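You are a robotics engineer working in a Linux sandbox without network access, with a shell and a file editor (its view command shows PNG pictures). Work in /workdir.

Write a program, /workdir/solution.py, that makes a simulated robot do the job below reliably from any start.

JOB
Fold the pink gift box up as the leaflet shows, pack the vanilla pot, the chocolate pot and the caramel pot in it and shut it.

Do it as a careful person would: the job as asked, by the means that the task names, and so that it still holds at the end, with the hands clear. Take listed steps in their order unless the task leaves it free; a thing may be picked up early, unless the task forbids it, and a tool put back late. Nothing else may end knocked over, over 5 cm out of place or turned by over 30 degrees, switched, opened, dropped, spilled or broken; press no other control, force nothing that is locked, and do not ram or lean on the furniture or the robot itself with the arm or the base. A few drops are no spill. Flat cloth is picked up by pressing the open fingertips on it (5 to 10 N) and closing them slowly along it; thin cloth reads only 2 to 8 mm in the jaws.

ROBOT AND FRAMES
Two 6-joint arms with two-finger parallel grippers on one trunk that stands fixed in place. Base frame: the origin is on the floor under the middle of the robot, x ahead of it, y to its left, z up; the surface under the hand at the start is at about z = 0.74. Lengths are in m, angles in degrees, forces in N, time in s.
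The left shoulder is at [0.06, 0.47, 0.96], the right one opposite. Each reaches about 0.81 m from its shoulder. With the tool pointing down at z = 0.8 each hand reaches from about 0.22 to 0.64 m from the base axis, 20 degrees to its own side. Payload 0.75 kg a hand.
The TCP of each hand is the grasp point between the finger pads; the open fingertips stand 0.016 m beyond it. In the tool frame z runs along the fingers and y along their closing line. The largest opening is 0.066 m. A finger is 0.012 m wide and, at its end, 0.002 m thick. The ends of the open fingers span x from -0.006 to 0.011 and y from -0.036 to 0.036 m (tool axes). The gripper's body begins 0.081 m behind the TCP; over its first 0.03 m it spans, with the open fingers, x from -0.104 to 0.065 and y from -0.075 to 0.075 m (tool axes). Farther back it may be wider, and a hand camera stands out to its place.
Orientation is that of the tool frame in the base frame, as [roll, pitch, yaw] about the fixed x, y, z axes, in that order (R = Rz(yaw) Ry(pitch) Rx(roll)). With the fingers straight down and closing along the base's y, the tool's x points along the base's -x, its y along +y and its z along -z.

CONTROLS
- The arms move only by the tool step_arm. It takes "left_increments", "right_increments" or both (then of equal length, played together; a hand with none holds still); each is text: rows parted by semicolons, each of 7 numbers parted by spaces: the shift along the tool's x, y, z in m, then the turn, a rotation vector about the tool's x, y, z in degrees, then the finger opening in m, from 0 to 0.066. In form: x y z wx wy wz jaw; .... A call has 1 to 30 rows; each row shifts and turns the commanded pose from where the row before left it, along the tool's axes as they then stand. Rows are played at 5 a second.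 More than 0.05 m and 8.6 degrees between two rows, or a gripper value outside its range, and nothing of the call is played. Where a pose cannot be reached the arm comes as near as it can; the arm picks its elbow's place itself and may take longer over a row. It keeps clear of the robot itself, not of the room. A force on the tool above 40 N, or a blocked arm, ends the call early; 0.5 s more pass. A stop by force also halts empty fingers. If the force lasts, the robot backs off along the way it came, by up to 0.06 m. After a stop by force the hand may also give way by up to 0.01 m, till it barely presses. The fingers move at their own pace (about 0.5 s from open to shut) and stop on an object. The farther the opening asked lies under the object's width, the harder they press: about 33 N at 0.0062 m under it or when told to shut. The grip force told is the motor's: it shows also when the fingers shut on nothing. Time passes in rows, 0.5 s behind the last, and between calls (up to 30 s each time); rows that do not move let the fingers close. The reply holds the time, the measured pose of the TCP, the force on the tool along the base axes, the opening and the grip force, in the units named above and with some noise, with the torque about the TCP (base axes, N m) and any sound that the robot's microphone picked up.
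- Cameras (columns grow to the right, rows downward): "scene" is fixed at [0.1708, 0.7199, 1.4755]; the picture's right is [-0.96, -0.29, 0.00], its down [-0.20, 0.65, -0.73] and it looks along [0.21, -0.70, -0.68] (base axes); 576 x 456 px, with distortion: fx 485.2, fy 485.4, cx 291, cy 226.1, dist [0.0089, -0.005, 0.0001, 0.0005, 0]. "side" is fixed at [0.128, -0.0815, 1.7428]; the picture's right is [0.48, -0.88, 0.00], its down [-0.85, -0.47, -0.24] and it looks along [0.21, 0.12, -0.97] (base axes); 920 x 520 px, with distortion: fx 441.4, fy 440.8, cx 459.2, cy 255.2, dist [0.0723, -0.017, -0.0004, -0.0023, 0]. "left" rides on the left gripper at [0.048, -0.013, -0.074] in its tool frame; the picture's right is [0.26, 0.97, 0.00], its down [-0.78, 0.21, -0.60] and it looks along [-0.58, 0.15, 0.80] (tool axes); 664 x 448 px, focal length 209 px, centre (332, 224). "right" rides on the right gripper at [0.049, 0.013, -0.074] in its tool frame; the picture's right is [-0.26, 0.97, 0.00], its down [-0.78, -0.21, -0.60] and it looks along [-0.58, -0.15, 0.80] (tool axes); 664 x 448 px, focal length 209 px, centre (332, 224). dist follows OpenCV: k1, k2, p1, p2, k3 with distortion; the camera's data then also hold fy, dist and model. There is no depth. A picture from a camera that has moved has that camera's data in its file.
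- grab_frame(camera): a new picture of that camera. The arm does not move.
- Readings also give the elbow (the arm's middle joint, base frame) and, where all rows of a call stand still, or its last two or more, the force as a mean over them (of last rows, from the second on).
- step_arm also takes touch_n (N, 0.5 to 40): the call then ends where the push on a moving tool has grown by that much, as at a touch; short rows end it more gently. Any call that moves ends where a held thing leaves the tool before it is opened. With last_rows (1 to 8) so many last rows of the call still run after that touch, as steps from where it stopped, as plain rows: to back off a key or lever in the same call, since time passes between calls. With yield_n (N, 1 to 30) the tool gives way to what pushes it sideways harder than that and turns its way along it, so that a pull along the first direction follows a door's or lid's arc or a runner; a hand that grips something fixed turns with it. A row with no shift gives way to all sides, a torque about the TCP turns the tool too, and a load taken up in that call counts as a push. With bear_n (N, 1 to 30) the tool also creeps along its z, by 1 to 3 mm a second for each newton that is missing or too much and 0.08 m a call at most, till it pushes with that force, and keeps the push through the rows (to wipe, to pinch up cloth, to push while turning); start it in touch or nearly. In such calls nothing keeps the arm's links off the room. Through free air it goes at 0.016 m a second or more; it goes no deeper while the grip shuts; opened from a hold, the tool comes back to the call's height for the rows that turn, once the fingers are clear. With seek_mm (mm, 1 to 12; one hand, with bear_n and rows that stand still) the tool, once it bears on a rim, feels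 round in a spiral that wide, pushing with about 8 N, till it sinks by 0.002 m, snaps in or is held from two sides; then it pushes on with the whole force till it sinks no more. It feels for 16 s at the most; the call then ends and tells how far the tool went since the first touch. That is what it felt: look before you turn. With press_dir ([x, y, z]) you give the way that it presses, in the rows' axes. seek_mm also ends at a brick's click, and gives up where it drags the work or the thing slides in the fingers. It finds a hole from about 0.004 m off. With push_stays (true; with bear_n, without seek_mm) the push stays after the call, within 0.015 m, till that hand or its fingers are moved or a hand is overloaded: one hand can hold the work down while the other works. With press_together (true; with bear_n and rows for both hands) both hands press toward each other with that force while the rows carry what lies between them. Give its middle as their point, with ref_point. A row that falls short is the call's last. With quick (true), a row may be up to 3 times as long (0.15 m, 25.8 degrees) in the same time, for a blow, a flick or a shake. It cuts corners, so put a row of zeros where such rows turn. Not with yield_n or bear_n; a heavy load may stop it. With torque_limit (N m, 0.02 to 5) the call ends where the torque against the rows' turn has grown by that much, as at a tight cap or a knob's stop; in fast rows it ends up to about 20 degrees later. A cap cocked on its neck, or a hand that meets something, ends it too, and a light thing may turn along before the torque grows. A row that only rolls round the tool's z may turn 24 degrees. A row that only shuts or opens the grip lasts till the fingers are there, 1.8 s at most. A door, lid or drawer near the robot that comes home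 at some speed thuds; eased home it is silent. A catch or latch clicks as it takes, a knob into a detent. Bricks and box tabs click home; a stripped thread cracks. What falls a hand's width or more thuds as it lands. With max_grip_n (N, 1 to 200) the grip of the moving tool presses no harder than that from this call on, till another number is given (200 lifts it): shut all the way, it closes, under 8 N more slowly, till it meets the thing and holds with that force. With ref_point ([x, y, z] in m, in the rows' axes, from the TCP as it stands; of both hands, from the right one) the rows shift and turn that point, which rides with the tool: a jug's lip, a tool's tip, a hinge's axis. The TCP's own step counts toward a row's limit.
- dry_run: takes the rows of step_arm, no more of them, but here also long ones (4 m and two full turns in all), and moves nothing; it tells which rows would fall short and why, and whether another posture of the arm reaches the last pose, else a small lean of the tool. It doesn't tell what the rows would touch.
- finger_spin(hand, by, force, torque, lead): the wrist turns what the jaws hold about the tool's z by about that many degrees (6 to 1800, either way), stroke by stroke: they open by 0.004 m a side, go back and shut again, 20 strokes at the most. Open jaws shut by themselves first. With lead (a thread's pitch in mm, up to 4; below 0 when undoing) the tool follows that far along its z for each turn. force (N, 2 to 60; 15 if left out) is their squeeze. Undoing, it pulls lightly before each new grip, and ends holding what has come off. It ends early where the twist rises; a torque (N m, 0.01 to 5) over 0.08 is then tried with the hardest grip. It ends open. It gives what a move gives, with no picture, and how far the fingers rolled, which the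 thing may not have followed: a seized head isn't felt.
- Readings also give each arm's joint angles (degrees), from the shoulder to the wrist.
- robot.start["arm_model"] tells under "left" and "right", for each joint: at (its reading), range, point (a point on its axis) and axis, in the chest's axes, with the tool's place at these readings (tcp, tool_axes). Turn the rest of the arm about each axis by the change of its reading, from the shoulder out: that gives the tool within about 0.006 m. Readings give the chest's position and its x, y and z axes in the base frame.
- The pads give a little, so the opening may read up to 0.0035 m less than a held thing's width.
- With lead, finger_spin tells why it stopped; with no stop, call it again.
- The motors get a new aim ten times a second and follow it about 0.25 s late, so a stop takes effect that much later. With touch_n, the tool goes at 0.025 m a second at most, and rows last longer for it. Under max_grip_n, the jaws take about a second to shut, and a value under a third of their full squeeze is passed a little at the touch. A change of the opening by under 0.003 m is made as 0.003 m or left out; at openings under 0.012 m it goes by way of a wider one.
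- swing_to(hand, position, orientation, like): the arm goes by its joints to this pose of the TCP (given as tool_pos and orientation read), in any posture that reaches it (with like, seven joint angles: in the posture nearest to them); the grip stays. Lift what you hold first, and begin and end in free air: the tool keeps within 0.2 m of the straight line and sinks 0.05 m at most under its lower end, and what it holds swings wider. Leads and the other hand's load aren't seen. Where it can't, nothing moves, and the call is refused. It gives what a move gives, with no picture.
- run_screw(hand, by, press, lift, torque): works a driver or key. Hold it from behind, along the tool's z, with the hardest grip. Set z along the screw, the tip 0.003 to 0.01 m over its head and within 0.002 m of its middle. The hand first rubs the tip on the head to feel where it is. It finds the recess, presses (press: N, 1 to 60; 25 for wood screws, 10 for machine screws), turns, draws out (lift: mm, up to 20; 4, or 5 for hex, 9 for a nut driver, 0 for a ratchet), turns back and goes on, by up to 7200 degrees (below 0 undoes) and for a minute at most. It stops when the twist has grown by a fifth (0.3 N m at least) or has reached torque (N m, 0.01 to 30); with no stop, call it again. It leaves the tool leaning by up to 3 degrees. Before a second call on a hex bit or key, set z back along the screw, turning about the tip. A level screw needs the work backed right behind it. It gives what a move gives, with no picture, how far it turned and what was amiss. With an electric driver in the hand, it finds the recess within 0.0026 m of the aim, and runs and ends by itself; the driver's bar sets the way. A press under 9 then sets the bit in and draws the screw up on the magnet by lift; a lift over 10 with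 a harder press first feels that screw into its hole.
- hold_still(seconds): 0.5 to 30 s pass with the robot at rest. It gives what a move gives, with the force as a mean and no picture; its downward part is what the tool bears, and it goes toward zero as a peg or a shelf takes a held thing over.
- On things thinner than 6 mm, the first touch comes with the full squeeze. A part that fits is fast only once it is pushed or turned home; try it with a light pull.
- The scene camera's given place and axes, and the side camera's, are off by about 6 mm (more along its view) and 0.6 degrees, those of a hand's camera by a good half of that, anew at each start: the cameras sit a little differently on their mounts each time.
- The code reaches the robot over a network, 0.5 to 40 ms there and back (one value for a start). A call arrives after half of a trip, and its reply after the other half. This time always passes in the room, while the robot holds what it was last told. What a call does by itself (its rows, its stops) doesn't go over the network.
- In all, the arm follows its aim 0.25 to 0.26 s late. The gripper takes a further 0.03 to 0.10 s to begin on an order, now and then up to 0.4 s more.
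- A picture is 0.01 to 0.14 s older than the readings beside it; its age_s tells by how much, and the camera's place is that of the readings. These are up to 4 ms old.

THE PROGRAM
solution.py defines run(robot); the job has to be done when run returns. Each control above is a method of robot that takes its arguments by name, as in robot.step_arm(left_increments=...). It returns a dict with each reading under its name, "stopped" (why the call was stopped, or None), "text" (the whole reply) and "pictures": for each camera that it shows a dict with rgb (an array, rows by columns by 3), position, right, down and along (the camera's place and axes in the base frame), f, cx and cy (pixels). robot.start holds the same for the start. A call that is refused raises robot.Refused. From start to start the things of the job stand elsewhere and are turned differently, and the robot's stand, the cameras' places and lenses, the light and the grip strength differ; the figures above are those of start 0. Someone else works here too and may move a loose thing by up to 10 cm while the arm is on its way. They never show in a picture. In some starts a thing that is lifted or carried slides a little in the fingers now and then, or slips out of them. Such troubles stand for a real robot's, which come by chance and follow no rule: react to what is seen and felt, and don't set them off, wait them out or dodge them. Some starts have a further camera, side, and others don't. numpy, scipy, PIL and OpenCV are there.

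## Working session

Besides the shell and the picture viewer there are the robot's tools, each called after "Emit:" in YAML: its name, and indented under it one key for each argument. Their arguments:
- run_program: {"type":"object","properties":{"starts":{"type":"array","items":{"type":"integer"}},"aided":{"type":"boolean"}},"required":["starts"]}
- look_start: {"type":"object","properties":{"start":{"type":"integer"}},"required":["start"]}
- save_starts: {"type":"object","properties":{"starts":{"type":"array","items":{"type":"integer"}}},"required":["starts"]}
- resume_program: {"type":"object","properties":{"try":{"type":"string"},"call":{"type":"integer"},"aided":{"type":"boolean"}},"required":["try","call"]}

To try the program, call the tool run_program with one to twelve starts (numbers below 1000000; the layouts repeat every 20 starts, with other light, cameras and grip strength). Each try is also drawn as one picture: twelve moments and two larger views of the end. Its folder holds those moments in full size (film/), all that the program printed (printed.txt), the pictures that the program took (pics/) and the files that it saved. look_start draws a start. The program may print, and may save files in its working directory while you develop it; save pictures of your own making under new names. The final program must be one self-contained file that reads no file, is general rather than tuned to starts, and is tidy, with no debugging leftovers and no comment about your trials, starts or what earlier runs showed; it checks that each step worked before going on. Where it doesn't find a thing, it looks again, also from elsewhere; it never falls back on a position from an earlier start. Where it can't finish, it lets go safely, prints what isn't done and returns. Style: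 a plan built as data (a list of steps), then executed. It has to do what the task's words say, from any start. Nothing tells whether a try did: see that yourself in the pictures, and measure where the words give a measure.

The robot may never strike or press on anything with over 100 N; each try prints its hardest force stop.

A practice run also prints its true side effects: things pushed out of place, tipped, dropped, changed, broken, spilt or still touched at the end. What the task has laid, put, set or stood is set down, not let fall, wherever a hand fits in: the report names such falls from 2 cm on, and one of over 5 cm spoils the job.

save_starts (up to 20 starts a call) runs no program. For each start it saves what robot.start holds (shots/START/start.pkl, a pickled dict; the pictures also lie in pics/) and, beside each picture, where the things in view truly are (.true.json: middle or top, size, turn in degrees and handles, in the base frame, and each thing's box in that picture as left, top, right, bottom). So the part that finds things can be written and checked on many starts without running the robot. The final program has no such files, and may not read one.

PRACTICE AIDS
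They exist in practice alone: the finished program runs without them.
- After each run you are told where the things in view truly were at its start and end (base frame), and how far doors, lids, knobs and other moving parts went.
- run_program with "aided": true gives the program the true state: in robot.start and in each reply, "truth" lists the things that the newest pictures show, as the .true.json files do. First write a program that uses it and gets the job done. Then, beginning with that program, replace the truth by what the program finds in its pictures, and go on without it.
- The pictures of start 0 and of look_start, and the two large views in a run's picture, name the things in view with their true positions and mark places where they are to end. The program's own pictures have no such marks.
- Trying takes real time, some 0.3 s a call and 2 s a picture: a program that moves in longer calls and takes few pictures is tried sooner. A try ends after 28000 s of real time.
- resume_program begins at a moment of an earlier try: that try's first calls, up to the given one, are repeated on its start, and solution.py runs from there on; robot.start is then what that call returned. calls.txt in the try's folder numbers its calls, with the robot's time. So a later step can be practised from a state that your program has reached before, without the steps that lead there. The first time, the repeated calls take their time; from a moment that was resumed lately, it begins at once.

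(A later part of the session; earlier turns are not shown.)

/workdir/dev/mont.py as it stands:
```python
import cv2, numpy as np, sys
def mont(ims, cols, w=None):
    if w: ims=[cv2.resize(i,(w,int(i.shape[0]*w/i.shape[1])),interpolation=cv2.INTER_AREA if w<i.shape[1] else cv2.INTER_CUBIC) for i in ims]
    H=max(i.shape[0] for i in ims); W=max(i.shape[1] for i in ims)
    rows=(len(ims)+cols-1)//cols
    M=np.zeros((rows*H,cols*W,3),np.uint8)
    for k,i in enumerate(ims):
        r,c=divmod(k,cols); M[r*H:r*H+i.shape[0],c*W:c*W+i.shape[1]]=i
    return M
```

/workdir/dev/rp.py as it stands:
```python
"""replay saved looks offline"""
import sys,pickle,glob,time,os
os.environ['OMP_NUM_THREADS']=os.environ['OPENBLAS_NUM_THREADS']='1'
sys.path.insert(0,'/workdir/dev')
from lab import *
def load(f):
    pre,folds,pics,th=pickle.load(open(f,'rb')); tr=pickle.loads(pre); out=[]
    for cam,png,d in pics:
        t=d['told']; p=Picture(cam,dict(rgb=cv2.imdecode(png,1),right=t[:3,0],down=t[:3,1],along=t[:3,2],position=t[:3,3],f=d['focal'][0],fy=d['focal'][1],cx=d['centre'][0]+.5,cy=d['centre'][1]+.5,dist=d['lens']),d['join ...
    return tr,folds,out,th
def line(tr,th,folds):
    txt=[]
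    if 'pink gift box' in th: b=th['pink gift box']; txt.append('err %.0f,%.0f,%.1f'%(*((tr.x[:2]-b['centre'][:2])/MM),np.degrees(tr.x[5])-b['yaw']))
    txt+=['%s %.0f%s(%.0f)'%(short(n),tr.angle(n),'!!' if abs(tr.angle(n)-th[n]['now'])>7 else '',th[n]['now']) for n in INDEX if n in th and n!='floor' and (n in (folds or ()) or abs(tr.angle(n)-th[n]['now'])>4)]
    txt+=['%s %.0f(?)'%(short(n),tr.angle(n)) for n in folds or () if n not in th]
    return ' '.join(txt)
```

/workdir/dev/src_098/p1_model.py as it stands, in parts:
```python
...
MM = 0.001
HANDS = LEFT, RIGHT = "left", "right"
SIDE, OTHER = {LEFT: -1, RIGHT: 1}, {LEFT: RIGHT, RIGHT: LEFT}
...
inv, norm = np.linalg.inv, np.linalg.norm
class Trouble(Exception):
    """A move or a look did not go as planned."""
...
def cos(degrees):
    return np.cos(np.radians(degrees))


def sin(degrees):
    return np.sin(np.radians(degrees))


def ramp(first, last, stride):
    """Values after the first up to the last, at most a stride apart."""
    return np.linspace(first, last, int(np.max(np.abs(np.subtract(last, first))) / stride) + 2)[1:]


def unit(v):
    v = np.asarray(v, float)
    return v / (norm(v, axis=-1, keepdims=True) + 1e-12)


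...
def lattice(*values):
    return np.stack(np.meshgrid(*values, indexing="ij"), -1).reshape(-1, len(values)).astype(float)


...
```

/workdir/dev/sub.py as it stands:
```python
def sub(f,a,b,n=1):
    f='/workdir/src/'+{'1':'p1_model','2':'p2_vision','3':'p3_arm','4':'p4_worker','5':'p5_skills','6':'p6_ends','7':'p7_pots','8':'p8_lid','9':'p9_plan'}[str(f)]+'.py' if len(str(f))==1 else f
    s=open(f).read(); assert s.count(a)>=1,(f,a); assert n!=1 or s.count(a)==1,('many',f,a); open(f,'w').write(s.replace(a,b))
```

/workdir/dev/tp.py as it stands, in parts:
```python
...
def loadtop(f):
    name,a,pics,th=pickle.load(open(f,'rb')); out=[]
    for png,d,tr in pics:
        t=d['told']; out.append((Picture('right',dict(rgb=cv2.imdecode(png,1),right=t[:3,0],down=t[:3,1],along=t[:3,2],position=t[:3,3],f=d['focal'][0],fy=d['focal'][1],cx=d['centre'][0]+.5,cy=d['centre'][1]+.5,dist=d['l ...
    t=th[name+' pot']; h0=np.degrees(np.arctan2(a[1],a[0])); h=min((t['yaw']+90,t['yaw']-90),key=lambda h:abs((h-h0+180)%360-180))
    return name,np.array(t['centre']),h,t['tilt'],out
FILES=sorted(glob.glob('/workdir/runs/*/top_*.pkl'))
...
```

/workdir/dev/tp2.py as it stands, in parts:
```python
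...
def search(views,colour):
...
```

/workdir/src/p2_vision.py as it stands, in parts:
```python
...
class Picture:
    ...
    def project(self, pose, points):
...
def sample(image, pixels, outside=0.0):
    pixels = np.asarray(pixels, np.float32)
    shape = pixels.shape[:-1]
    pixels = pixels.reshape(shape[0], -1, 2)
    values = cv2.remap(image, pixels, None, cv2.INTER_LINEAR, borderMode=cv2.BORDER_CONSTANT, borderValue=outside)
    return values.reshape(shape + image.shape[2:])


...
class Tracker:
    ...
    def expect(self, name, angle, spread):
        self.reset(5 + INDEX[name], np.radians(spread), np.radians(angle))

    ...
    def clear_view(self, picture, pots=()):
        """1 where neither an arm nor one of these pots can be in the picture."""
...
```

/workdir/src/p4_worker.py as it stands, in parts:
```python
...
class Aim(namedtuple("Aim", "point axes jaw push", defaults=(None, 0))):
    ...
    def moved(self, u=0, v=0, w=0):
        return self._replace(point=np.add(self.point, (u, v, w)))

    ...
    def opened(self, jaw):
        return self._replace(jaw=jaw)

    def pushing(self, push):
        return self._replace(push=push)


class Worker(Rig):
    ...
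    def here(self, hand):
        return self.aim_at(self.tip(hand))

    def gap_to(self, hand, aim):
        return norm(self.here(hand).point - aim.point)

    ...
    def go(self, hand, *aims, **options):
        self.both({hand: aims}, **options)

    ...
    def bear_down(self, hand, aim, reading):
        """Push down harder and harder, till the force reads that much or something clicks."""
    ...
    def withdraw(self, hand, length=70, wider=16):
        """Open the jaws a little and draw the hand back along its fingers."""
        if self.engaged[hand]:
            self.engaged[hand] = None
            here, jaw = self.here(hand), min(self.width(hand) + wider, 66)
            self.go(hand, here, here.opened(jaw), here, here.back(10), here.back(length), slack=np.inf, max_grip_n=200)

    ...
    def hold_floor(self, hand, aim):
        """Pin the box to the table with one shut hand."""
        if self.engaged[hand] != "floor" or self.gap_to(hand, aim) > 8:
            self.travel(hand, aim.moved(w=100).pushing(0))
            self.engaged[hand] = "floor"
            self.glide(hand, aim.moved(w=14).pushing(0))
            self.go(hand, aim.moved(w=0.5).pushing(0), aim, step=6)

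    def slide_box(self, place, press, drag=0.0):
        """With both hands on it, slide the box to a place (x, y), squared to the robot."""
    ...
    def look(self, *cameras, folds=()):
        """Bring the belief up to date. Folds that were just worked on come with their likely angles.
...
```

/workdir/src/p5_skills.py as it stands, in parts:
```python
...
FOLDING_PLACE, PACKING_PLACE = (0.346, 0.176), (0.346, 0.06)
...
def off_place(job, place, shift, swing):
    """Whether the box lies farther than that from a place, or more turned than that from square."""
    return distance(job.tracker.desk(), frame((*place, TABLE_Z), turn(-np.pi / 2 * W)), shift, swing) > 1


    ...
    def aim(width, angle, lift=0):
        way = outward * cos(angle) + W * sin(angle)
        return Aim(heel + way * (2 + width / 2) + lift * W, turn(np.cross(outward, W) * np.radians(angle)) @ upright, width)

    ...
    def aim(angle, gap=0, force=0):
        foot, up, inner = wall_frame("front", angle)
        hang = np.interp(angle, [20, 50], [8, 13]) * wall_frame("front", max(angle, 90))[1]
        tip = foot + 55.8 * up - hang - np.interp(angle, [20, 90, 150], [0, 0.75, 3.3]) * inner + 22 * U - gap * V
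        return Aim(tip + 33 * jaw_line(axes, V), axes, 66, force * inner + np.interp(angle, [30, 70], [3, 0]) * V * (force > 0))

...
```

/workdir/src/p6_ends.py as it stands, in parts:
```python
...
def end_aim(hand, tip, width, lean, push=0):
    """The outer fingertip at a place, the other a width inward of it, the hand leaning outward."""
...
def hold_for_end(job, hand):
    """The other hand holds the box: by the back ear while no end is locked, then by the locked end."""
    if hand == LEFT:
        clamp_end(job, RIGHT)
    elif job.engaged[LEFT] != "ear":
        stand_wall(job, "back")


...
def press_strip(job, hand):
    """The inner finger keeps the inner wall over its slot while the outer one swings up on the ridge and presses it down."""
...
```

```bash
cd /workdir; f(){ grep -B$3 -A$4 -m1 ">>.*$2" runs/$1/out.txt | cut -c1-165; echo; }; f 096_start28 "lock the left" 23 5; f 096_start29 "lock the right" 24 5;  f 098_start43 "lock the right" 22 5
```

```text
294 lock_end:133 r 104,-0,71 e-0.1,-1.7,0.6 j0.0/24 | 
295 lock_end:133 r 104,-0,58 e0.5,0.1,-0.5 j0.0/25 F0,-1,17 | 
296 press_strip:111 l -104,0,38 e-2.2,-3.0,-1.3 j5.0/28 F5,1,0 | box 340,70,741 -92 t0
297 press_strip:112 l -99,11,55 e-6.6,6.3,0.3 j57.4/2 F3,1,2 | box 342,73,747 -93 t3
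298 press_strip:114 l -99,11,48 e-8.6,7.6,-3.4 j57.4/2 F4,6,4 | box 342,73,741 -94 t0
299 press_strip:117 l -100,11,47 e-7.6,7.4,-2.8 j57.5/2 F5,3,13 | 
300 press_strip:118 l -100,11,46 e-7.6,7.5,-1.7 j57.5/2 F0,5,17 | 
301 press_strip:118 l -100,11,46 e-7.5,7.7,-2.0 j57.5/2 F2,4,25 | li=126 lt=54
302 press_strip:118 l -100,11,46 e-7.6,7.7,-2.4 j58.0/3 F2,4,31 | 
303 press_strip:118 l -100,11,46 e-7.6,7.7,-2.4 j58.0/4 F1,4,31 | lt=55
304 press_strip:118 l -100,11,46 e-7.6,7.7,-2.4 j58.0/3 F-4,2,30 | li=124
305 press_strip:117 l -101,11,47 e-6.6,7.9,-3.1 j58.0/4 F3,3,4 | 
306 press_strip:118 l -101,11,46 e-6.6,8.0,-2.2 j58.0/4 F3,6,14 | 
307 press_strip:118 l -101,11,46 e-6.7,8.1,-2.2 j58.0/4 F3,5,21 | 
308 press_strip:118 l -101,11,46 e-6.7,8.1,-2.2 j58.1/4 F0,4,30 | 
309 press_strip:118 l -101,11,46 e-6.7,8.1,-2.3 j58.1/4 F-0,4,30 | 
310 press_strip:118 l -101,11,46 e-6.7,8.1,-2.2 j58.2/4 F-1,3,33 | 
311 press_strip:117 l -99,11,47 e-9.0,7.8,-3.5 j58.2/4 F2,3,5 | 
312 press_strip:118 l -99,11,46 e-9.0,7.8,-2.5 j58.2/4 F0,3,15 | 
313 press_strip:118 l -99,11,46 e-9.0,7.8,-2.5 j58.2/4 F-3,3,20 | 
314 press_strip:118 l -99,11,46 e-9.0,7.8,-2.6 j58.4/4 F-4,2,29 | 
315 press_strip:118 l -99,11,46 e-9.0,7.8,-2.7 j58.4/4 F-6,2,32 | 
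316 press_strip:119 l -108,19,68 e1.7,-2.5,-1.8 j57.1/0 | box 341,76,752 -94 t6
>>   lock the left end wall: the tab has not clicked
317 let_go:43 l -87,-11,128 e-0.5,-0.2,-3.9 j65.9/0 | li=74 lo=52 lt=30
318 let_go:43 l -322,-35,160 e1.7,1.8,-1.4 j65.9/0 | 
319 let_go:43 r 127,-8,122 e1.3,-0.5,1.7 j16.0/0 | box 338,75,741 -95 t0
320 let_go:43 r 218,-28,180 e-0.4,0.8,2.9 j65.9/0 | lo=50
323 look carry_out:59 l 72/79 r 83/86 s 101/101 err 3,1,-0.2 L -36(-37) lfe 91(89) lbe 91(90) lo 49(50) lt 38!!(30) li 68(73) lw 12(12) ri 88(84) | 

269 lock_end:133 l -140,0,102 e1.3,2.0,3.1 j0.0/20 | 
270 lock_end:133 l -140,-0,16 e-0.2,-0.3,1.0 j0.0/19 | 
271 lock_end:133 l -140,-0,2 e-0.4,0.0,0.2 j0.0/20 F2,-1,18 | 
272 press_strip:111 r 104,-0,38 e3.0,-0.6,0.3 j5.1/25 F8,-6,4 | 
273 press_strip:112 r 99,11,55 e3.0,2.9,-0.5 j58.2/0 F2,-2,0 | box 333,63,743 -91 t1 rw=-2
274 press_strip:114 r 99,11,48 e2.9,2.9,-0.5 j59.1/2 F-3,1,12 | box 333,63,741 -91 t0 ri=126
275 press_strip:117 r 100,11,47 e1.8,3.4,-0.8 j59.4/4 F-7,1,14 | 
276 press_strip:118 r 100,11,46 e1.8,3.5,-0.2 j59.7/4 F-4,2,17 | rt=54
277 press_strip:118 r 100,11,46 e2.0,3.2,-4.3 j60.3/6 F3,1,20 | 
278 press_strip:118 r 100,11,46 e1.9,2.7,-4.6 j60.9/7 F4,0,27 | 
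279 press_strip:118 r 100,11,46 e1.7,2.5,-4.7 j61.5/8 F1,1,31 | 
280 press_strip:118 r 100,11,46 e1.7,2.3,-4.8 j61.8/9 F-5,3,35 | 
281 press_strip:117 r 101,11,47 e-0.1,0.5,-1.0 j59.1/2 F-6,2,4 | 
282 press_strip:118 r 101,11,46 e-0.3,0.6,-1.0 j59.7/4 F-5,1,16 | 
283 press_strip:118 r 101,11,46 e-0.4,0.0,-2.6 j60.3/6 F3,-0,21 | 
284 press_strip:118 r 101,11,46 e-0.5,-0.3,-3.1 j60.9/7 F0,1,29 | 
285 press_strip:118 r 101,11,46 e-0.6,-0.4,-3.1 j61.2/7 F-4,2,32 | 
286 press_strip:117 r 99,11,47 e2.4,-0.3,-1.5 j58.8/1 F2,-1,6 | rt=52
287 press_strip:118 r 99,11,46 e1.8,1.2,-2.1 j60.0/5 F3,-1,17 | 
288 press_strip:118 r 99,11,46 e1.8,1.2,-2.6 j60.3/6 F7,-2,22 | 
289 press_strip:118 r 99,11,46 e1.8,2.3,-3.5 j61.2/7 F2,1,28 | rt=50
290 press_strip:118 r 99,11,46 e1.9,2.1,-3.7 j61.5/8 F1,1,32 | 
291 press_strip:118 r 99,11,46 e1.7,2.1,-3.9 j61.8/8 F-6,4,35 | 
292 press_strip:119 r 100,13,67 e-1.0,-1.7,2.4 j58.2/0 | ri=86 ro=77 rt=32
>>   lock the right end wall: the tab has not clicked
293 let_go:43 l -154,3,70 e-2.9,0.8,0.2 j15.9/0 | box 333,66,741 -91 t0 rbe=87 ri=84 ro=74
294 let_go:43 l -325,-39,161 e-1.1,2.5,0.8 j65.4/0 | B=85 L=-71
295 let_go:43 r 83,-18,132 e-0.0,-3.6,2.2 j66.0/0 | box 331,65,741 -91 t0 B=79 ri=75 ro=52
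296 let_go:43 r 215,-35,181 e-0.3,0.6,2.4 j66.0/0 | 
299 look carry_out:59 l 97/99 r 72/135 s 83/83 err 0,0,-0.3 F 86(87) B 78(79) L -39!!(-71) lfe 93(93) lbe 89(87) li 22(23) lw 12(13) rfe 94(89) rbe 87(86) ro 49(52) 

322 lock_end:133 l -140,-0,16 e-1.3,2.7,-0.7 j0.0/22 | 
323 lock_end:133 l -140,-0,2 e-0.8,1.1,0.0 j0.0/23 F-1,-1,22 | box 340,62,742 -92 t1
325 look lock_end:134 l 16/27 r 34/49 err 4,1,1.1 | 
326 press_strip:111 r 102,2,38 e0.3,0.0,0.1 j5.1/29 F3,-5,3 | ri=126 rt=54
327 press_strip:112 r 97,9,55 e7.1,9.0,-1.3 j56.9/1 F2,-1,1 | box 340,59,744 -91 t2
328 press_strip:114 r 97,9,48 e9.3,14.2,-0.2 j56.9/1 F-8,6,14 | box 342,57,741 -90 t0
329 press_strip:117 r 98,9,47 e8.1,14.2,1.0 j56.9/0 F-6,4,16 | 
330 press_strip:118 r 98,9,46 e8.3,14.3,1.9 j56.9/1 F4,2,19 | 
331 press_strip:118 r 98,9,46 e8.4,14.5,1.8 j56.9/1 F-6,6,30 | 
332 press_strip:118 r 98,9,46 e8.4,14.6,1.9 j56.9/1 F5,1,29 | 
333 press_strip:118 r 98,9,46 e8.1,14.8,2.0 j56.9/1 F2,2,33 | 
334 press_strip:117 r 99,9,47 e6.9,14.2,1.2 j56.9/1 F-11,6,9 | 
335 press_strip:118 r 99,9,46 e7.0,14.2,2.1 j56.9/1 F0,3,17 | 
336 press_strip:118 r 99,9,46 e7.1,14.4,2.1 j57.3/1 F7,2,25 | 
337 press_strip:118 r 99,9,46 e7.1,14.6,2.1 j57.3/1 F-2,4,33 | 
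338 press_strip:117 r 97,9,47 e9.0,14.5,0.9 j57.3/1 F-1,2,9 | 
339 press_strip:118 r 97,9,46 e9.1,14.7,1.8 j57.3/1 F-1,3,22 | 
340 press_strip:118 r 97,9,46 e9.2,14.8,1.8 j57.3/1 F5,1,29 | 
341 press_strip:118 r 97,9,46 e9.1,14.9,1.7 j57.3/1 F10,-1,30 | 
342 press_strip:118 r 97,9,46 e9.2,15.0,1.7 j57.3/2 F3,2,31 | 
343 press_strip:118 r 97,9,46 e9.2,15.0,1.6 j57.3/2 F6,1,32 | ri=124 rt=55
344 press_strip:119 r 106,24,73 e-4.1,-6.4,-7.7 j57.3/1 | box 339,58,749 -91 t4 lo=4
>>   lock the right end wall: the tab has not clicked
345 let_go:43 l -153,8,70 e0.4,-0.2,-0.3 j16.0/0 | box 342,48,741 -89 t0 lo=0 lw=16 rbe=88 rfe=88 ri=87 ro=77 rt=31
346 let_go:43 l -326,-39,161 e0.0,1.1,0.4 j65.9/0 | B=86 L=-39 ri=86
347 let_go:43 r 87,-5,132 e-0.6,-1.4,-1.7 j65.9/0 | box 339,49,741 -89 t0 B=79 ri=74 ro=52
348 let_go:43 r 214,-31,181 e-0.7,-0.9,-0.8 j65.9/0 | 
351 look carry_out:60 l 96/106 r 192/195 s 85/87 err 1,2,-0.1 F 89(86) B 79(79) L -38(-39) lfe 92(91) lbe 88(87) li 22(24) lw 14(16) rfe 90(88) rbe 91(87) ro 50(52) 
```

```bash
cd /workdir; python3 - <<'E'
import sys,cv2,numpy as np
sys.path.insert(0,'dev')
from mont import mont
ims=[]
for d,ns in (('47',(323,342,351,358)),('54',(324,369,390,408))):
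    for n in ns:
        im=cv2.imread(f'runs/100_start{d}/pics/{n}_scene.png')[60:400,130:470].copy(); cv2.putText(im,f'{d}:{n}',(5,22),0,.7,(0,255,255),2); ims.append(im)
cv2.imwrite('dev/t.png',mont(ims,4,440))
E
grep -h "box [0-9]" runs/098_start*/out.txt | wc -l; python3 - <<'E'
import glob,re,numpy as np
for f in sorted(glob.glob('/workdir/runs/09[468]_start*/out.txt')):
    p=None
    for l in open(f):
        m=re.search(r'\| box (-?\d+),(-?\d+),(\d+) (-?\d+)',l)
        if m:
            q=np.array(list(map(int,m.groups())))
            if p is not None and np.hypot(*(q-p)[:2])>25 and not re.search('drag_blank:5[2-6]|raise_end:7|slide_to',l): print(f[14:26],l.split()[:3],p,q)
            p=q
E
```

```text
405
094_start10/ ['15', 'drag_blank:58', 'l'] [313 194 741 -77] [352 175 741 -88]
094_start10/ ['235', 'raise_end:68', 'l'] [360 167 743 -95] [351  66 744 -91]
094_start11/ ['15', 'drag_blank:58', 'l'] [ 304  180  741 -110] [343 177 741 -92]
094_start11/ ['235', 'raise_end:68', 'l'] [347 175 741 -92] [352  66 741 -90]
094_start12/ ['15', 'drag_blank:58', 'l'] [332 143 741 -79] [346 175 741 -89]
094_start12/ ['228', 'raise_end:68', 'l'] [358 171 743 -97] [345  66 743 -90]
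094_start12/ ['249', 'let_go:45', 'r'] [345  66 741 -90] [323  50 775 -92]
094_start13/ ['221', 'raise_end:68', 'l'] [349 173 744 -93] [346  63 742 -91]
094_start13/ ['415', 'enter_tuck:130', 'r'] [336  65 741 -92] [ 306   61  741 -104]
094_start13/ ['419', 'enter_wings:80', 'r'] [ 306   61  741 -104] [ 317    4  741 -101]
094_start14/ ['220', 'raise_end:68', 'l'] [351 182 743 -96] [348  66 742 -92]
094_start15/ ['15', 'drag_blank:58', 'l'] [317 161 741 -86] [346 176 741 -89]
094_start15/ ['220', 'raise_end:68', 'l'] [346 177 743 -88] [347  69 743 -91]
094_start16/ ['15', 'drag_blank:58', 'l'] [309 120 741 -73] [352 174 741 -88]
094_start16/ ['248', 'raise_end:68', 'l'] [347 167 744 -91] [351  67 742 -91]
094_start17/ ['17', 'drag_blank:58', 'l'] [353 125 741 -94] [349 172 741 -91]
094_start17/ ['239', 'raise_end:68', 'l'] [356 181 743 -97] [351  64 743 -92]
094_start18/ ['222', 'raise_end:68', 'l'] [354 175 741 -92] [350  63 741 -91]
094_start19/ ['221', 'raise_end:68', 'l'] [366 170 743 -97] [353  65 742 -92]
094_start8/o ['15', 'drag_blank:58', 'l'] [ 313  146  741 -102] [346 176 741 -92]
094_start8/o ['218', 'raise_end:68', 'l'] [347 176 744 -93] [347  65 744 -91]
094_start9/o ['15', 'drag_blank:58', 'l'] [357 144 741 -98] [348 174 741 -91]
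094_start9/o ['223', 'raise_end:68', 'l'] [344 181 744 -93] [343  64 743 -91]
096_start22/ ['15', 'drag_blank:58', 'l'] [ 315  155  741 -105] [348 175 741 -92]
096_start22/ ['239', 'raise_end:68', 'l'] [346 174 743 -93] [347  66 743 -91]
096_start23/ ['234', 'raise_end:68', 'l'] [359 171 743 -97] [343  62 741 -92]
096_start24/ ['219', 'raise_end:68', 'l'] [349 178 743 -90] [352  63 743 -92]
096_start25/ ['15', 'drag_blank:58', 'l'] [341 149 741 -95] [346 175 741 -91]
096_start25/ ['224', 'raise_end:68', 'l'] [347 173 741 -93] [346  68 742 -90]
096_start26/ ['244', 'raise_end:68', 'l'] [368 175 743 -98] [352  64 743 -91]
096_start27/ ['287', 'raise_end:68', 'l'] [344 173 741 -91] [345  69 741 -92]
096_start28/ ['15', 'drag_blank:58', 'l'] [ 313  146  741 -102] [344 175 741 -91]
096_start28/ ['230', 'raise_end:68', 'l'] [347 174 745 -96] [343  67 744 -90]
096_start29/ ['15', 'drag_blank:58', 'l'] [357 144 741 -98] [347 175 741 -91]
096_start29/ ['250', 'raise_end:68', 'l'] [346 177 742 -90] [346  67 741 -90]
096_start30/ ['15', 'drag_blank:58', 'l'] [313 194 741 -77] [346 174 741 -85]
096_start30/ ['258', 'raise_end:68', 'l'] [361 176 743 -97] [351  66 743 -91]
096_start31/ ['15', 'drag_blank:58', 'l'] [ 304  180  741 -110] [343 180 741 -95]
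096_start31/ ['259', 'raise_end:68', 'l'] [355 177 744 -93] [354  66 743 -92]
096_start32/ ['15', 'drag_blank:58', 'l'] [332 143 741 -79] [347 174 741 -90]
096_start32/ ['231', 'raise_end:68', 'l'] [356 168 743 -94] [344  69 741 -92]
096_start33/ ['263', 'raise_end:68', 'l'] [345 174 745 -90] [346  64 743 -91]
098_start34/ ['15', 'drag_blank:58', 'l'] [ 329  191  741 -113] [350 176 741 -92]
098_start35/ ['15', 'drag_blank:58', 'l'] [317 161 741 -86] [345 178 741 -89]
098_start35/ ['230', 'raise_end:68', 'l'] [345 180 745 -91] [347  66 743 -91]
098_start36/ ['15', 'drag_blank:58', 'l'] [309 120 741 -73] [350 177 741 -89]
098_start37/ ['17', 'drag_blank:58', 'l'] [353 125 741 -94] [351 171 741 -91]
098_start37/ ['260', 'raise_end:68', 'l'] [350 164 746 -93] [350  64 744 -92]
098_start38/ ['245', 'raise_end:68', 'l'] [358 174 742 -89] [350  64 741 -92]
098_start39/ ['251', 'raise_end:68', 'l'] [357 177 744 -96] [357  68 743 -91]
098_start40/ ['15', 'drag_blank:58', 'l'] [310 139 741 -91] [342 178 741 -91]
098_start40/ ['248', 'raise_end:68', 'l'] [343 175 745 -90] [342  64 745 -90]
098_start41/ ['15', 'drag_blank:58', 'l'] [ 330  145  741 -103] [351 173 741 -91]
098_start41/ ['222', 'raise_end:68', 'l'] [358 176 743 -93] [352  70 743 -92]
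098_start42/ ['15', 'drag_blank:58', 'l'] [ 315  155  741 -105] [347 174 741 -92]
098_start42/ ['230', 'raise_end:68', 'l'] [349 180 743 -93] [347  64 743 -91]
098_start43/ ['299', 'raise_end:68', 'l'] [363 163 743 -98] [348  68 742 -92]
098_start44/ ['237', 'raise_end:68', 'l'] [352 178 743 -92] [349  65 742 -91]
098_start45/ ['15', 'drag_blank:58', 'l'] [341 149 741 -95] [347 176 741 -90]
098_start45/ ['229', 'raise_end:68', 'l'] [346 167 742 -90] [344  68 742 -90]
```

View /workdir/dev/t.png

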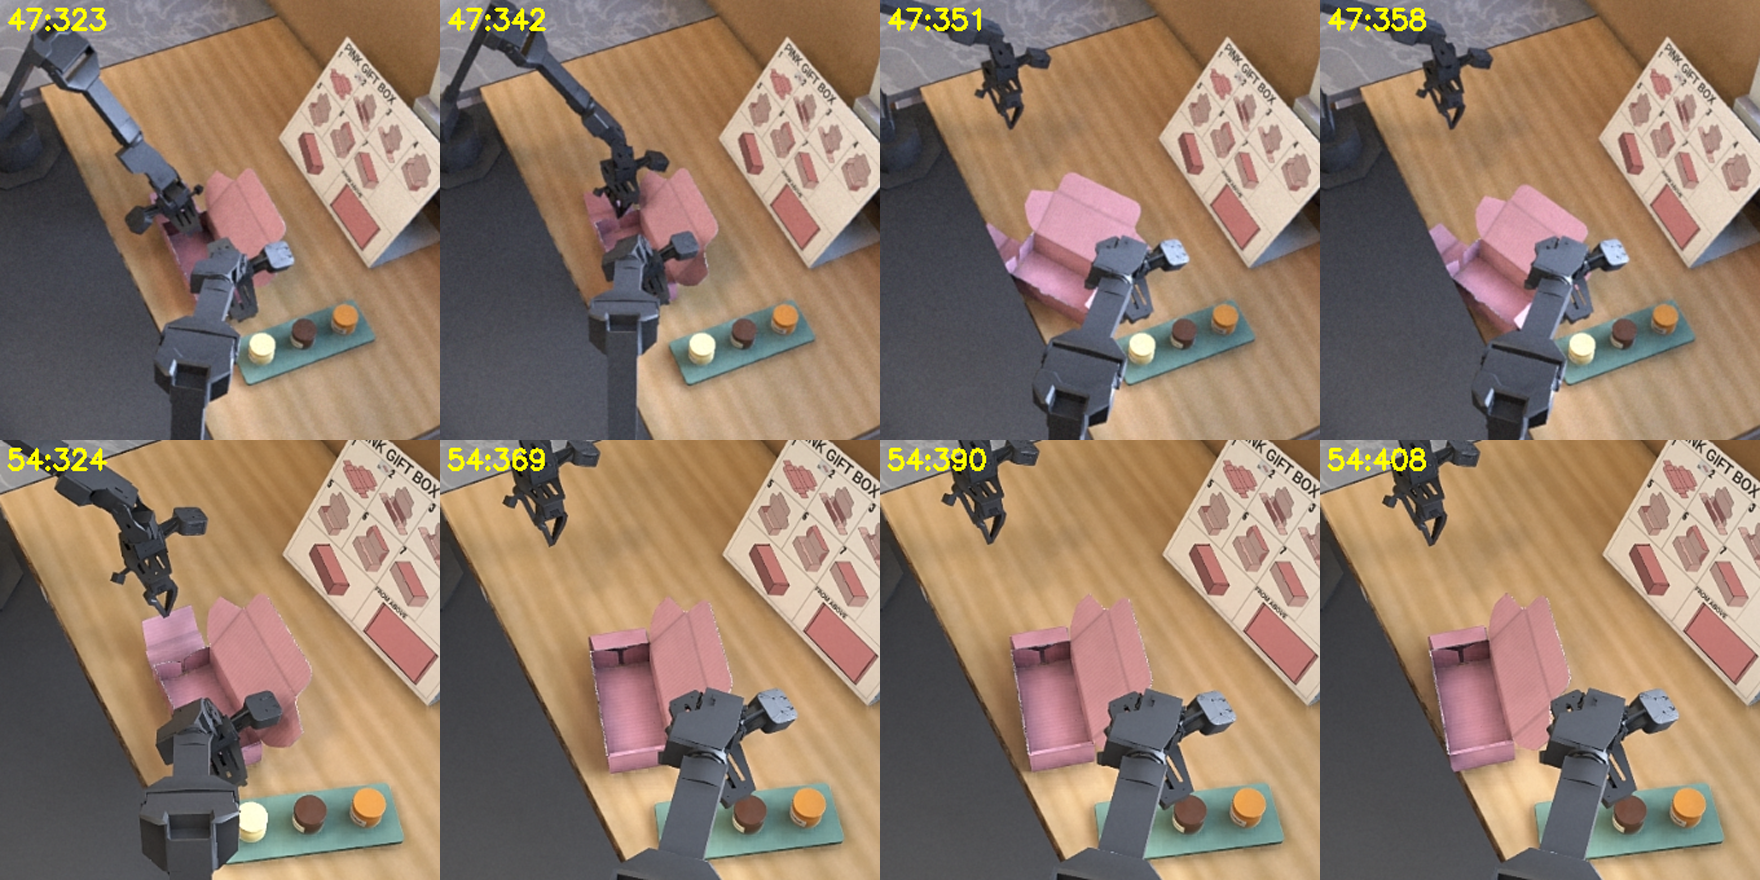

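```bash
cd /workdir; python3 - <<'E'
import sys; sys.path.insert(0,'dev')
from sub import sub
sub(3,'''        self.width, self.grip = reply[hand + "_gripper_width"], reply[hand + "_grasp_force"]
''','''        self.width, self.grip = np.clip(reply[hand + "_gripper_width"], 0, 66 * MM), reply[hand + "_grasp_force"]
''')
sub(6,'''    for way in ([end_aim(hand, (107.5, 38), width, 0) for width in (32, 26, 20, 15, 10)],
                [end_aim(hand, (106.8, 38), 6, 0).opened(0)] * 6):''','''    for way in ([end_aim(hand, (107.5, up), width, 0) for up, width in ((38, 32), (38, 26), (38, 20), (40, 15), (45, 10))],
                [end_aim(hand, (106.8, 45), 6, 0).opened(0)] * 6):''')
sub(6,'''    job.go(hand, aim(0, 6, 38, 0).opened(0))
    job.go(hand, *[aim(swing, np.interp(swing, [0, 55], [10, 58]), np.interp(swing, [30, 70], [38, 42]), min(swing / 25, 1))
                   for swing in ramp(0, 84, 4)], aim(84, 58, 42))
    if job.gap_to(hand, aim(84, 58, 42)) > 9:
        raise Trouble("the finger has not come up on the ridge")
    job.go(hand, aim(84, 58, 36), aim(84, 58, 35).pushing(3 * out - 6 * W), step=2)
    for reach in (2, 4, 0):
        if job.clicks == clicks:
            job.go(hand, *[aim(84, 58, 34, reach=reach).pushing(2 * out - 8 * W)] * 4)
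            job.bear_down(hand, aim(84, 58, 33, reach=reach), 34)
    job.go(hand, aim(84, 58, 34).pushing(0), aim(84, 58, 42, reach=-4).pushing(0), job.here(hand).moved(w=25).pushing(0))
''','''    job.go(hand, aim(0, 6, 45, 0).opened(0))
    job.go(hand, *[aim(swing, np.interp(swing, [0, 55], [10, 58]), np.interp(swing, [0, 60], [45, 42]), min(swing / 25, 1))
                   for swing in ramp(0, 84, 4)], aim(84, 58, 42))
    if job.gap_to(hand, aim(84, 58, 42)) < 9:
        job.go(hand, aim(84, 58, 36), aim(84, 58, 35).pushing(3 * out - 6 * W), step=2)
        for reach in (2, 4, 0):
            if job.clicks == clicks:
                job.go(hand, *[aim(84, 58, 34, reach=reach).pushing(2 * out - 8 * W)] * 4)
                job.bear_down(hand, aim(84, 58, 33, reach=reach), 34)
        job.go(hand, aim(84, 58, 34).pushing(0), aim(84, 58, 42, reach=-4).pushing(0))
    if job.clicks == clicks:
        job.go(hand, *[aim(swing, 62, 42, reach=-12).pushing(0) for swing in (70, 55)])
        raise Trouble("the tab has not clicked")
    job.go(hand, job.here(hand).moved(w=20))
''')
sub(6,'''    tracker, clicks = job.tracker, job.clicks
    hold_for_end(job, hand)''','''    tracker = job.tracker
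    hold_for_end(job, hand)''')
sub(6,'''            tracker.expect(f"{hand} {name}", angle, 2)
        job.hold_floor(OTHER[hand], rests[OTHER[hand]])
        job.look(*HANDS)
        press_strip(job, hand)
    finally:
        for name, angle in (("outer", 52), ("top", 40), ("inner", 72)):
            tracker.expect(f"{hand} {name}", angle, 6)
    if job.clicks == clicks:
        raise Trouble("the tab has not clicked")
''','''            tracker.expect(f"{hand} {name}", angle, 2)
        if off_place(job, PACKING_PLACE, 25 * MM, 8):
            job.slide_box(PACKING_PLACE, press=2)
        job.hold_floor(OTHER[hand], rests[OTHER[hand]])
        job.look(*HANDS)
        press_strip(job, hand)
    except Trouble:
        for name, angle in (("outer", 52), ("top", 32), ("inner", 74)):
            tracker.expect(f"{hand} {name}", angle, 6)
        job.withdraw(hand, wider=60)
        raise
''')
sub(9,'''    """Take both hands off the box, whatever they were doing."""
    for hand in HANDS:''','''    """Take both hands off the box, whatever they were doing; one that only holds it goes last."""
    for hand in sorted(HANDS, key=lambda hand: job.engaged[hand] in ("floor", "ear", "end")):''')
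E
grep -n "clicks" src/*.py; grep -h "press_strip:11[12]" runs/09[68]_start*/out.txt | awk '/:112/{print $3,$5,$8,$9,$10,$11,$12}' | column -c 200; cat dev/tp.py dev/tp2.py
```

```text
src/p3_arm.py:97:        self.reply, self.clicks = start, 0
src/p3_arm.py:101:        self.clicks += any(line.startswith("heard") and "click" in line for line in reply["text"].splitlines())
src/p4_worker.py:123:        """Push down harder and harder, till the force reads that much or something clicks."""
src/p4_worker.py:124:        push, clicks = 12, self.clicks
src/p4_worker.py:128:            if missing < 2 or self.clicks > clicks:
src/p6_ends.py:102:    out, clicks, held = SIDE[hand] * U, job.clicks, job.here(hand).point
src/p6_ends.py:117:            if job.clicks == clicks:
src/p6_ends.py:121:    if job.clicks == clicks:
src/p6_ends.py:128:    """Roll the inner wall over and press the strip down till the tab clicks into the floor."""
import sys; sys.path.insert(0,'/workdir/dev')
from rp import *
def loadtop(f):
    name,a,pics,th=pickle.load(open(f,'rb')); out=[]
    for png,d,tr in pics:
        t=d['told']; out.append((Picture('right',dict(rgb=cv2.imdecode(png,1),right=t[:3,0],down=t[:3,1],along=t[:3,2],position=t[:3,3],f=d['focal'][0],fy=d['focal'][1],cx=d['centre'][0]+.5,cy=d['centre'][1]+.5,dist=d['lens']),d['joints'],d['jaws']),pickle.loads(tr)))
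    t=th[name+' pot']; h0=np.degrees(np.arctan2(a[1],a[0])); h=min((t['yaw']+90,t['yaw']-90),key=lambda h:abs((h-h0+180)%360-180))
    return name,np.array(t['centre']),h,t['tilt'],out
FILES=sorted(glob.glob('/workdir/runs/*/top_*.pkl'))
if __name__=='__main__':
    name,c,h,t,out=loadtop(FILES[int(sys.argv[1])])
    ims=[cv2.rotate(p.rgb[...,::-1].copy(),cv2.ROTATE_180) for p,_ in out]
    cv2.imwrite('/workdir/dev/t.png',cv2.resize(np.vstack([np.hstack(ims[:3]),np.hstack(ims[3:])]),None,fx=.75,fy=.75,interpolation=cv2.INTER_AREA))
from tp import *
from multiprocessing import Pool
def pot_edges(step):
    arc, side = np.arange(30, 151, 20) + step, np.arange(-15, 16, 10) + step
    rings = [(22.5, 1, 21.5, 0), (21.5, 1, -21.5, 0), (22.5, -1, 0, 21.5), (24, 1, 14.5, 0), (24.5, 1, 4.5, 0)]
    return np.array([(r, 0, h, 0) for r in (-24, 24) for h in side]+[(r * cos(a), half * r * sin(a), h, e) for r, half, h, e in rings for a in arc]) * MM
OUTLINE,NEXT=pot_edges(0),pot_edges(1)
EPS=float(os.environ.get('EPS',.02))
def field(p,blur):
    down,right=np.gradient(p.colour,axis=(0,1)); power=(down**2+right**2).sum(2)
    e=((right+1j*down)**2).sum(2)/(power+EPS**2)*p.clear
    return cv2.GaussianBlur(np.dstack([e.real,e.imag]).astype(np.float32),(0,0),blur)
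def basis(eye,middles,axes):
    sight=unit(eye[:3,3]-middles); along=(sight*axes).sum(1,keepdims=True); near=unit(sight-along*axes)
    return np.stack([np.cross(axes,near),near,axes,np.sign(along)*axes],1)
def evidence(p,eye,fld,middles,axes):
    B=basis(eye,middles,axes)
    px,nx=(p.project(eye,middles[:,None]+o@B)[0] for o in(OUTLINE,NEXT))
    t=unit(nx-px)@(1,1j); e=sample(fld,px)@(1,1j)
    return -(e*np.conj(t*t)).real
def score(views,c,blur):
    F=[field(p,blur) for p,_ in views]
    return np.concatenate([sum(np.maximum(evidence(p,e,f,k[:,:3],np.c_[cos(k[:,3]),sin(k[:,3]),0*k[:,3]]).mean(1),0)**2 for (p,e),f in zip(views,F)) for k in np.array_split(c,len(c)//20000+1)])**.5
def search(views,colour):
    c=lattice(np.arange(.2,.6,.005),np.arange(-.36,.0,.005),[TABLE_Z+POT_RADIUS+.005],range(0,180,20))
    s=score(views,c,2.); res=[]
    for _ in range(4):
        first=c[s.argmax()]; s[norm(c[:,:2]-first[:2],axis=1)<.02]=-9
        for spin in(0,90,180,270):
          best=first+(0,0,0,spin)
          for step,blur in((2.,1.2),(1.,.7)):
            k=best+lattice(*[range(-2,3)]*3,range(-3,4))*(step*MM*1.3,step*MM*1.3,step*MM*1.3,step*3); f=score(views,k,blur); best=k[f.argmax()]
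          res.append((f.max(),best))
    res.sort(key=lambda r:-r[0]); return res[0],[r[0] for r in res if norm(r[1][:2]-res[0][1][:2])>.03]+[0],[r[0] for r in res if cos(r[1][3]-res[0][1][3])<.7]
def one(f):
    name,c,h,t,out=loadtop(f); col=np.zeros(3); views=[]
    for p,tr in out:
        p.clear=tr.clear_view(p,[q for n,q in tr.pots.items() if n!=name]); views.append((p,tr.eye(p)))
    t0=time.time(); (s,b),far,turned=search(views,col)
    pickle.dump((b,col),open(f+'.fit','wb'))
    return '%s %-9s t%3d s=%.2f 2nd=%.2f turned=%.2f err %s head %.0f  %.0fs'%(f[-17:-4],name,t,s,far[0],turned[0],np.round((b[:3]-c)/MM),(b[3]-h+180)%360-180,time.time()-t0)
if __name__=='__main__':
    with Pool() as p:
        for r in p.imap(one,FILES): print(r)bash: column: command not found
```

```bash
cd /workdir; python3 - <<'E'
import sys; sys.path.insert(0,'dev')
from sub import sub
sub(6,'def press_strip(job, hand):','def press_strip(job, hand, clicks):')
sub(6,'out, clicks, held = SIDE[hand] * U, job.clicks, job.here(hand).point','out, held = SIDE[hand] * U, job.here(hand).point')
sub(6,'''    tracker = job.tracker
    hold_for_end(job, hand)''','''    tracker, clicks = job.tracker, job.clicks
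    hold_for_end(job, hand)''')
sub(6,'        press_strip(job, hand)\n','        press_strip(job, hand, clicks)\n')
E
grep -h "press_strip:112" runs/09[68]_start*/out.txt | awk '{printf "%s %s %s %s; ", $3,$5,$10,$12} END{print ""}' | sed 's/[0-9]*,[0-9]*,\(7[0-9][0-9]\)/z\1/g'
cat > dev/tp4.py <<'E'
from tp import *
from mont import mont
ims=[]
for f in FILES:
    name,c,h,t,out=loadtop(f)
    if abs(t-90)>5: continue
    a=np.array([cos(h),sin(h),0]); best=None
    for p,tr in out:
        eye=tr.eye(p); p.clear=tr.clear_view(p,[q for n,q in tr.pots.items() if n!=name]); px,d=p.project(eye,c+lattice(*[(-.025,.025)]*3))
        s=unit(eye[:3,3]-c); q=sample(p.clear,px).mean()**2*(1-(s@a)**2)/norm(eye[:3,3]-c)
        if best is None or q>best[0]: best=(q,p,eye,s)
    q,p,eye,s=best; near=unit(s-(s@a)*a); x=np.cross(a,near)
    A,H=np.meshgrid(np.arange(-75,76,1.),np.arange(36,-36,-.4))
    pts=c+.0245*(cos(A)[...,None]*near+sin(A)[...,None]*x)+H[...,None]*MM*a
    im=sample(p.rgb[...,::-1].copy(),p.project(eye,pts)[0]); cv2.putText(im,'%d %d'%(norm(eye[:3,3]-c)/MM,np.degrees(np.arcsin(s@a))),(2,14),0,.5,(0,0,255),1); ims.append(im)
cv2.imwrite('/workdir/dev/t.png',mont(ims,8,200))
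E
cd dev; python3 tp4.py
```

```text
r e1.0,-0.1,-3.2 z744 t2; l e-4.8,3.0,-1.1 z745 t2; r e1.6,-0.1,-3.6 z743 t1; l e-2.9,0.1,-2.5 z743 t1; r e0.6,0.7,-1.7 z744 t2; l e-2.8,1.3,-1.4 z744 t2; r e1.3,0.4,-2.4 z744 t2; l e-2.1,0.9,-2.9 z744 t2; r e1.1,0.7,-2.9 z743 t1; l e-2.2,-2.0,-1.8 z744 t2; r e0.0,0.4,-2.4 z743 t1; l e-3.2,2.4,-0.3 lt=44 ; r e1.0,-0.9,-4.1 z743 t1; l e-6.6,6.3,0.3 z747 t3; l e-2.0,-0.1,-1.5 z744 t2; r e3.0,2.9,-0.5 z743 t1; r e0.4,1.2,-1.7 z743 t1; l e-0.6,-1.4,-1.1 z745 t2; r e0.5,0.1,-2.1 z744 t2; l e-2.4,1.0,-2.3 z744 t2; r e-0.4,-1.4,-1.3 z744 t2; l e-1.8,-1.1,-1.7 z745 t2; r e1.2,0.2,-4.3 z743 t1; l e-2.2,-0.8,-2.7 z744 t2; r e0.7,1.1,-2.8 z744 t1; l e-0.9,1.8,0.6  ; r e1.0,0.3,-2.3 z744 t2; l e-1.2,-3.3,-1.1 z745 t2; r e1.2,0.9,-2.0 z744 t2; l e-0.5,-1.1,-2.3 z744 t2; r e0.7,0.4,-3.5 z743 t1; l e-0.5,-0.5,-1.9 z744 t2; r e1.3,0.8,-2.3 z744 t2; l e-2.1,-0.1,-1.7 z744 t2; r e0.8,0.5,-3.7 z744 t1; l e-1.5,-1.1,-1.3 z741 t0; r e1.4,1.6,-2.6 z743 t1; l e-0.8,-0.6,-2.2 z744 t1; r e1.6,0.9,-1.6 z744 t2; l e-0.9,-1.4,-2.9  ; r e7.1,9.0,-1.3 z744 t2; r e0.8,2.0,-0.8 z743 t1; l e-0.4,1.2,-0.5 z745 t2; r e1.0,2.1,-1.8 z744 t1; l e-0.6,0.9,-0.2 z744 t2; r e1.1,0.9,-0.9 z744 t2; l e-0.6,1.7,-0.4 z745 t2; 
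```

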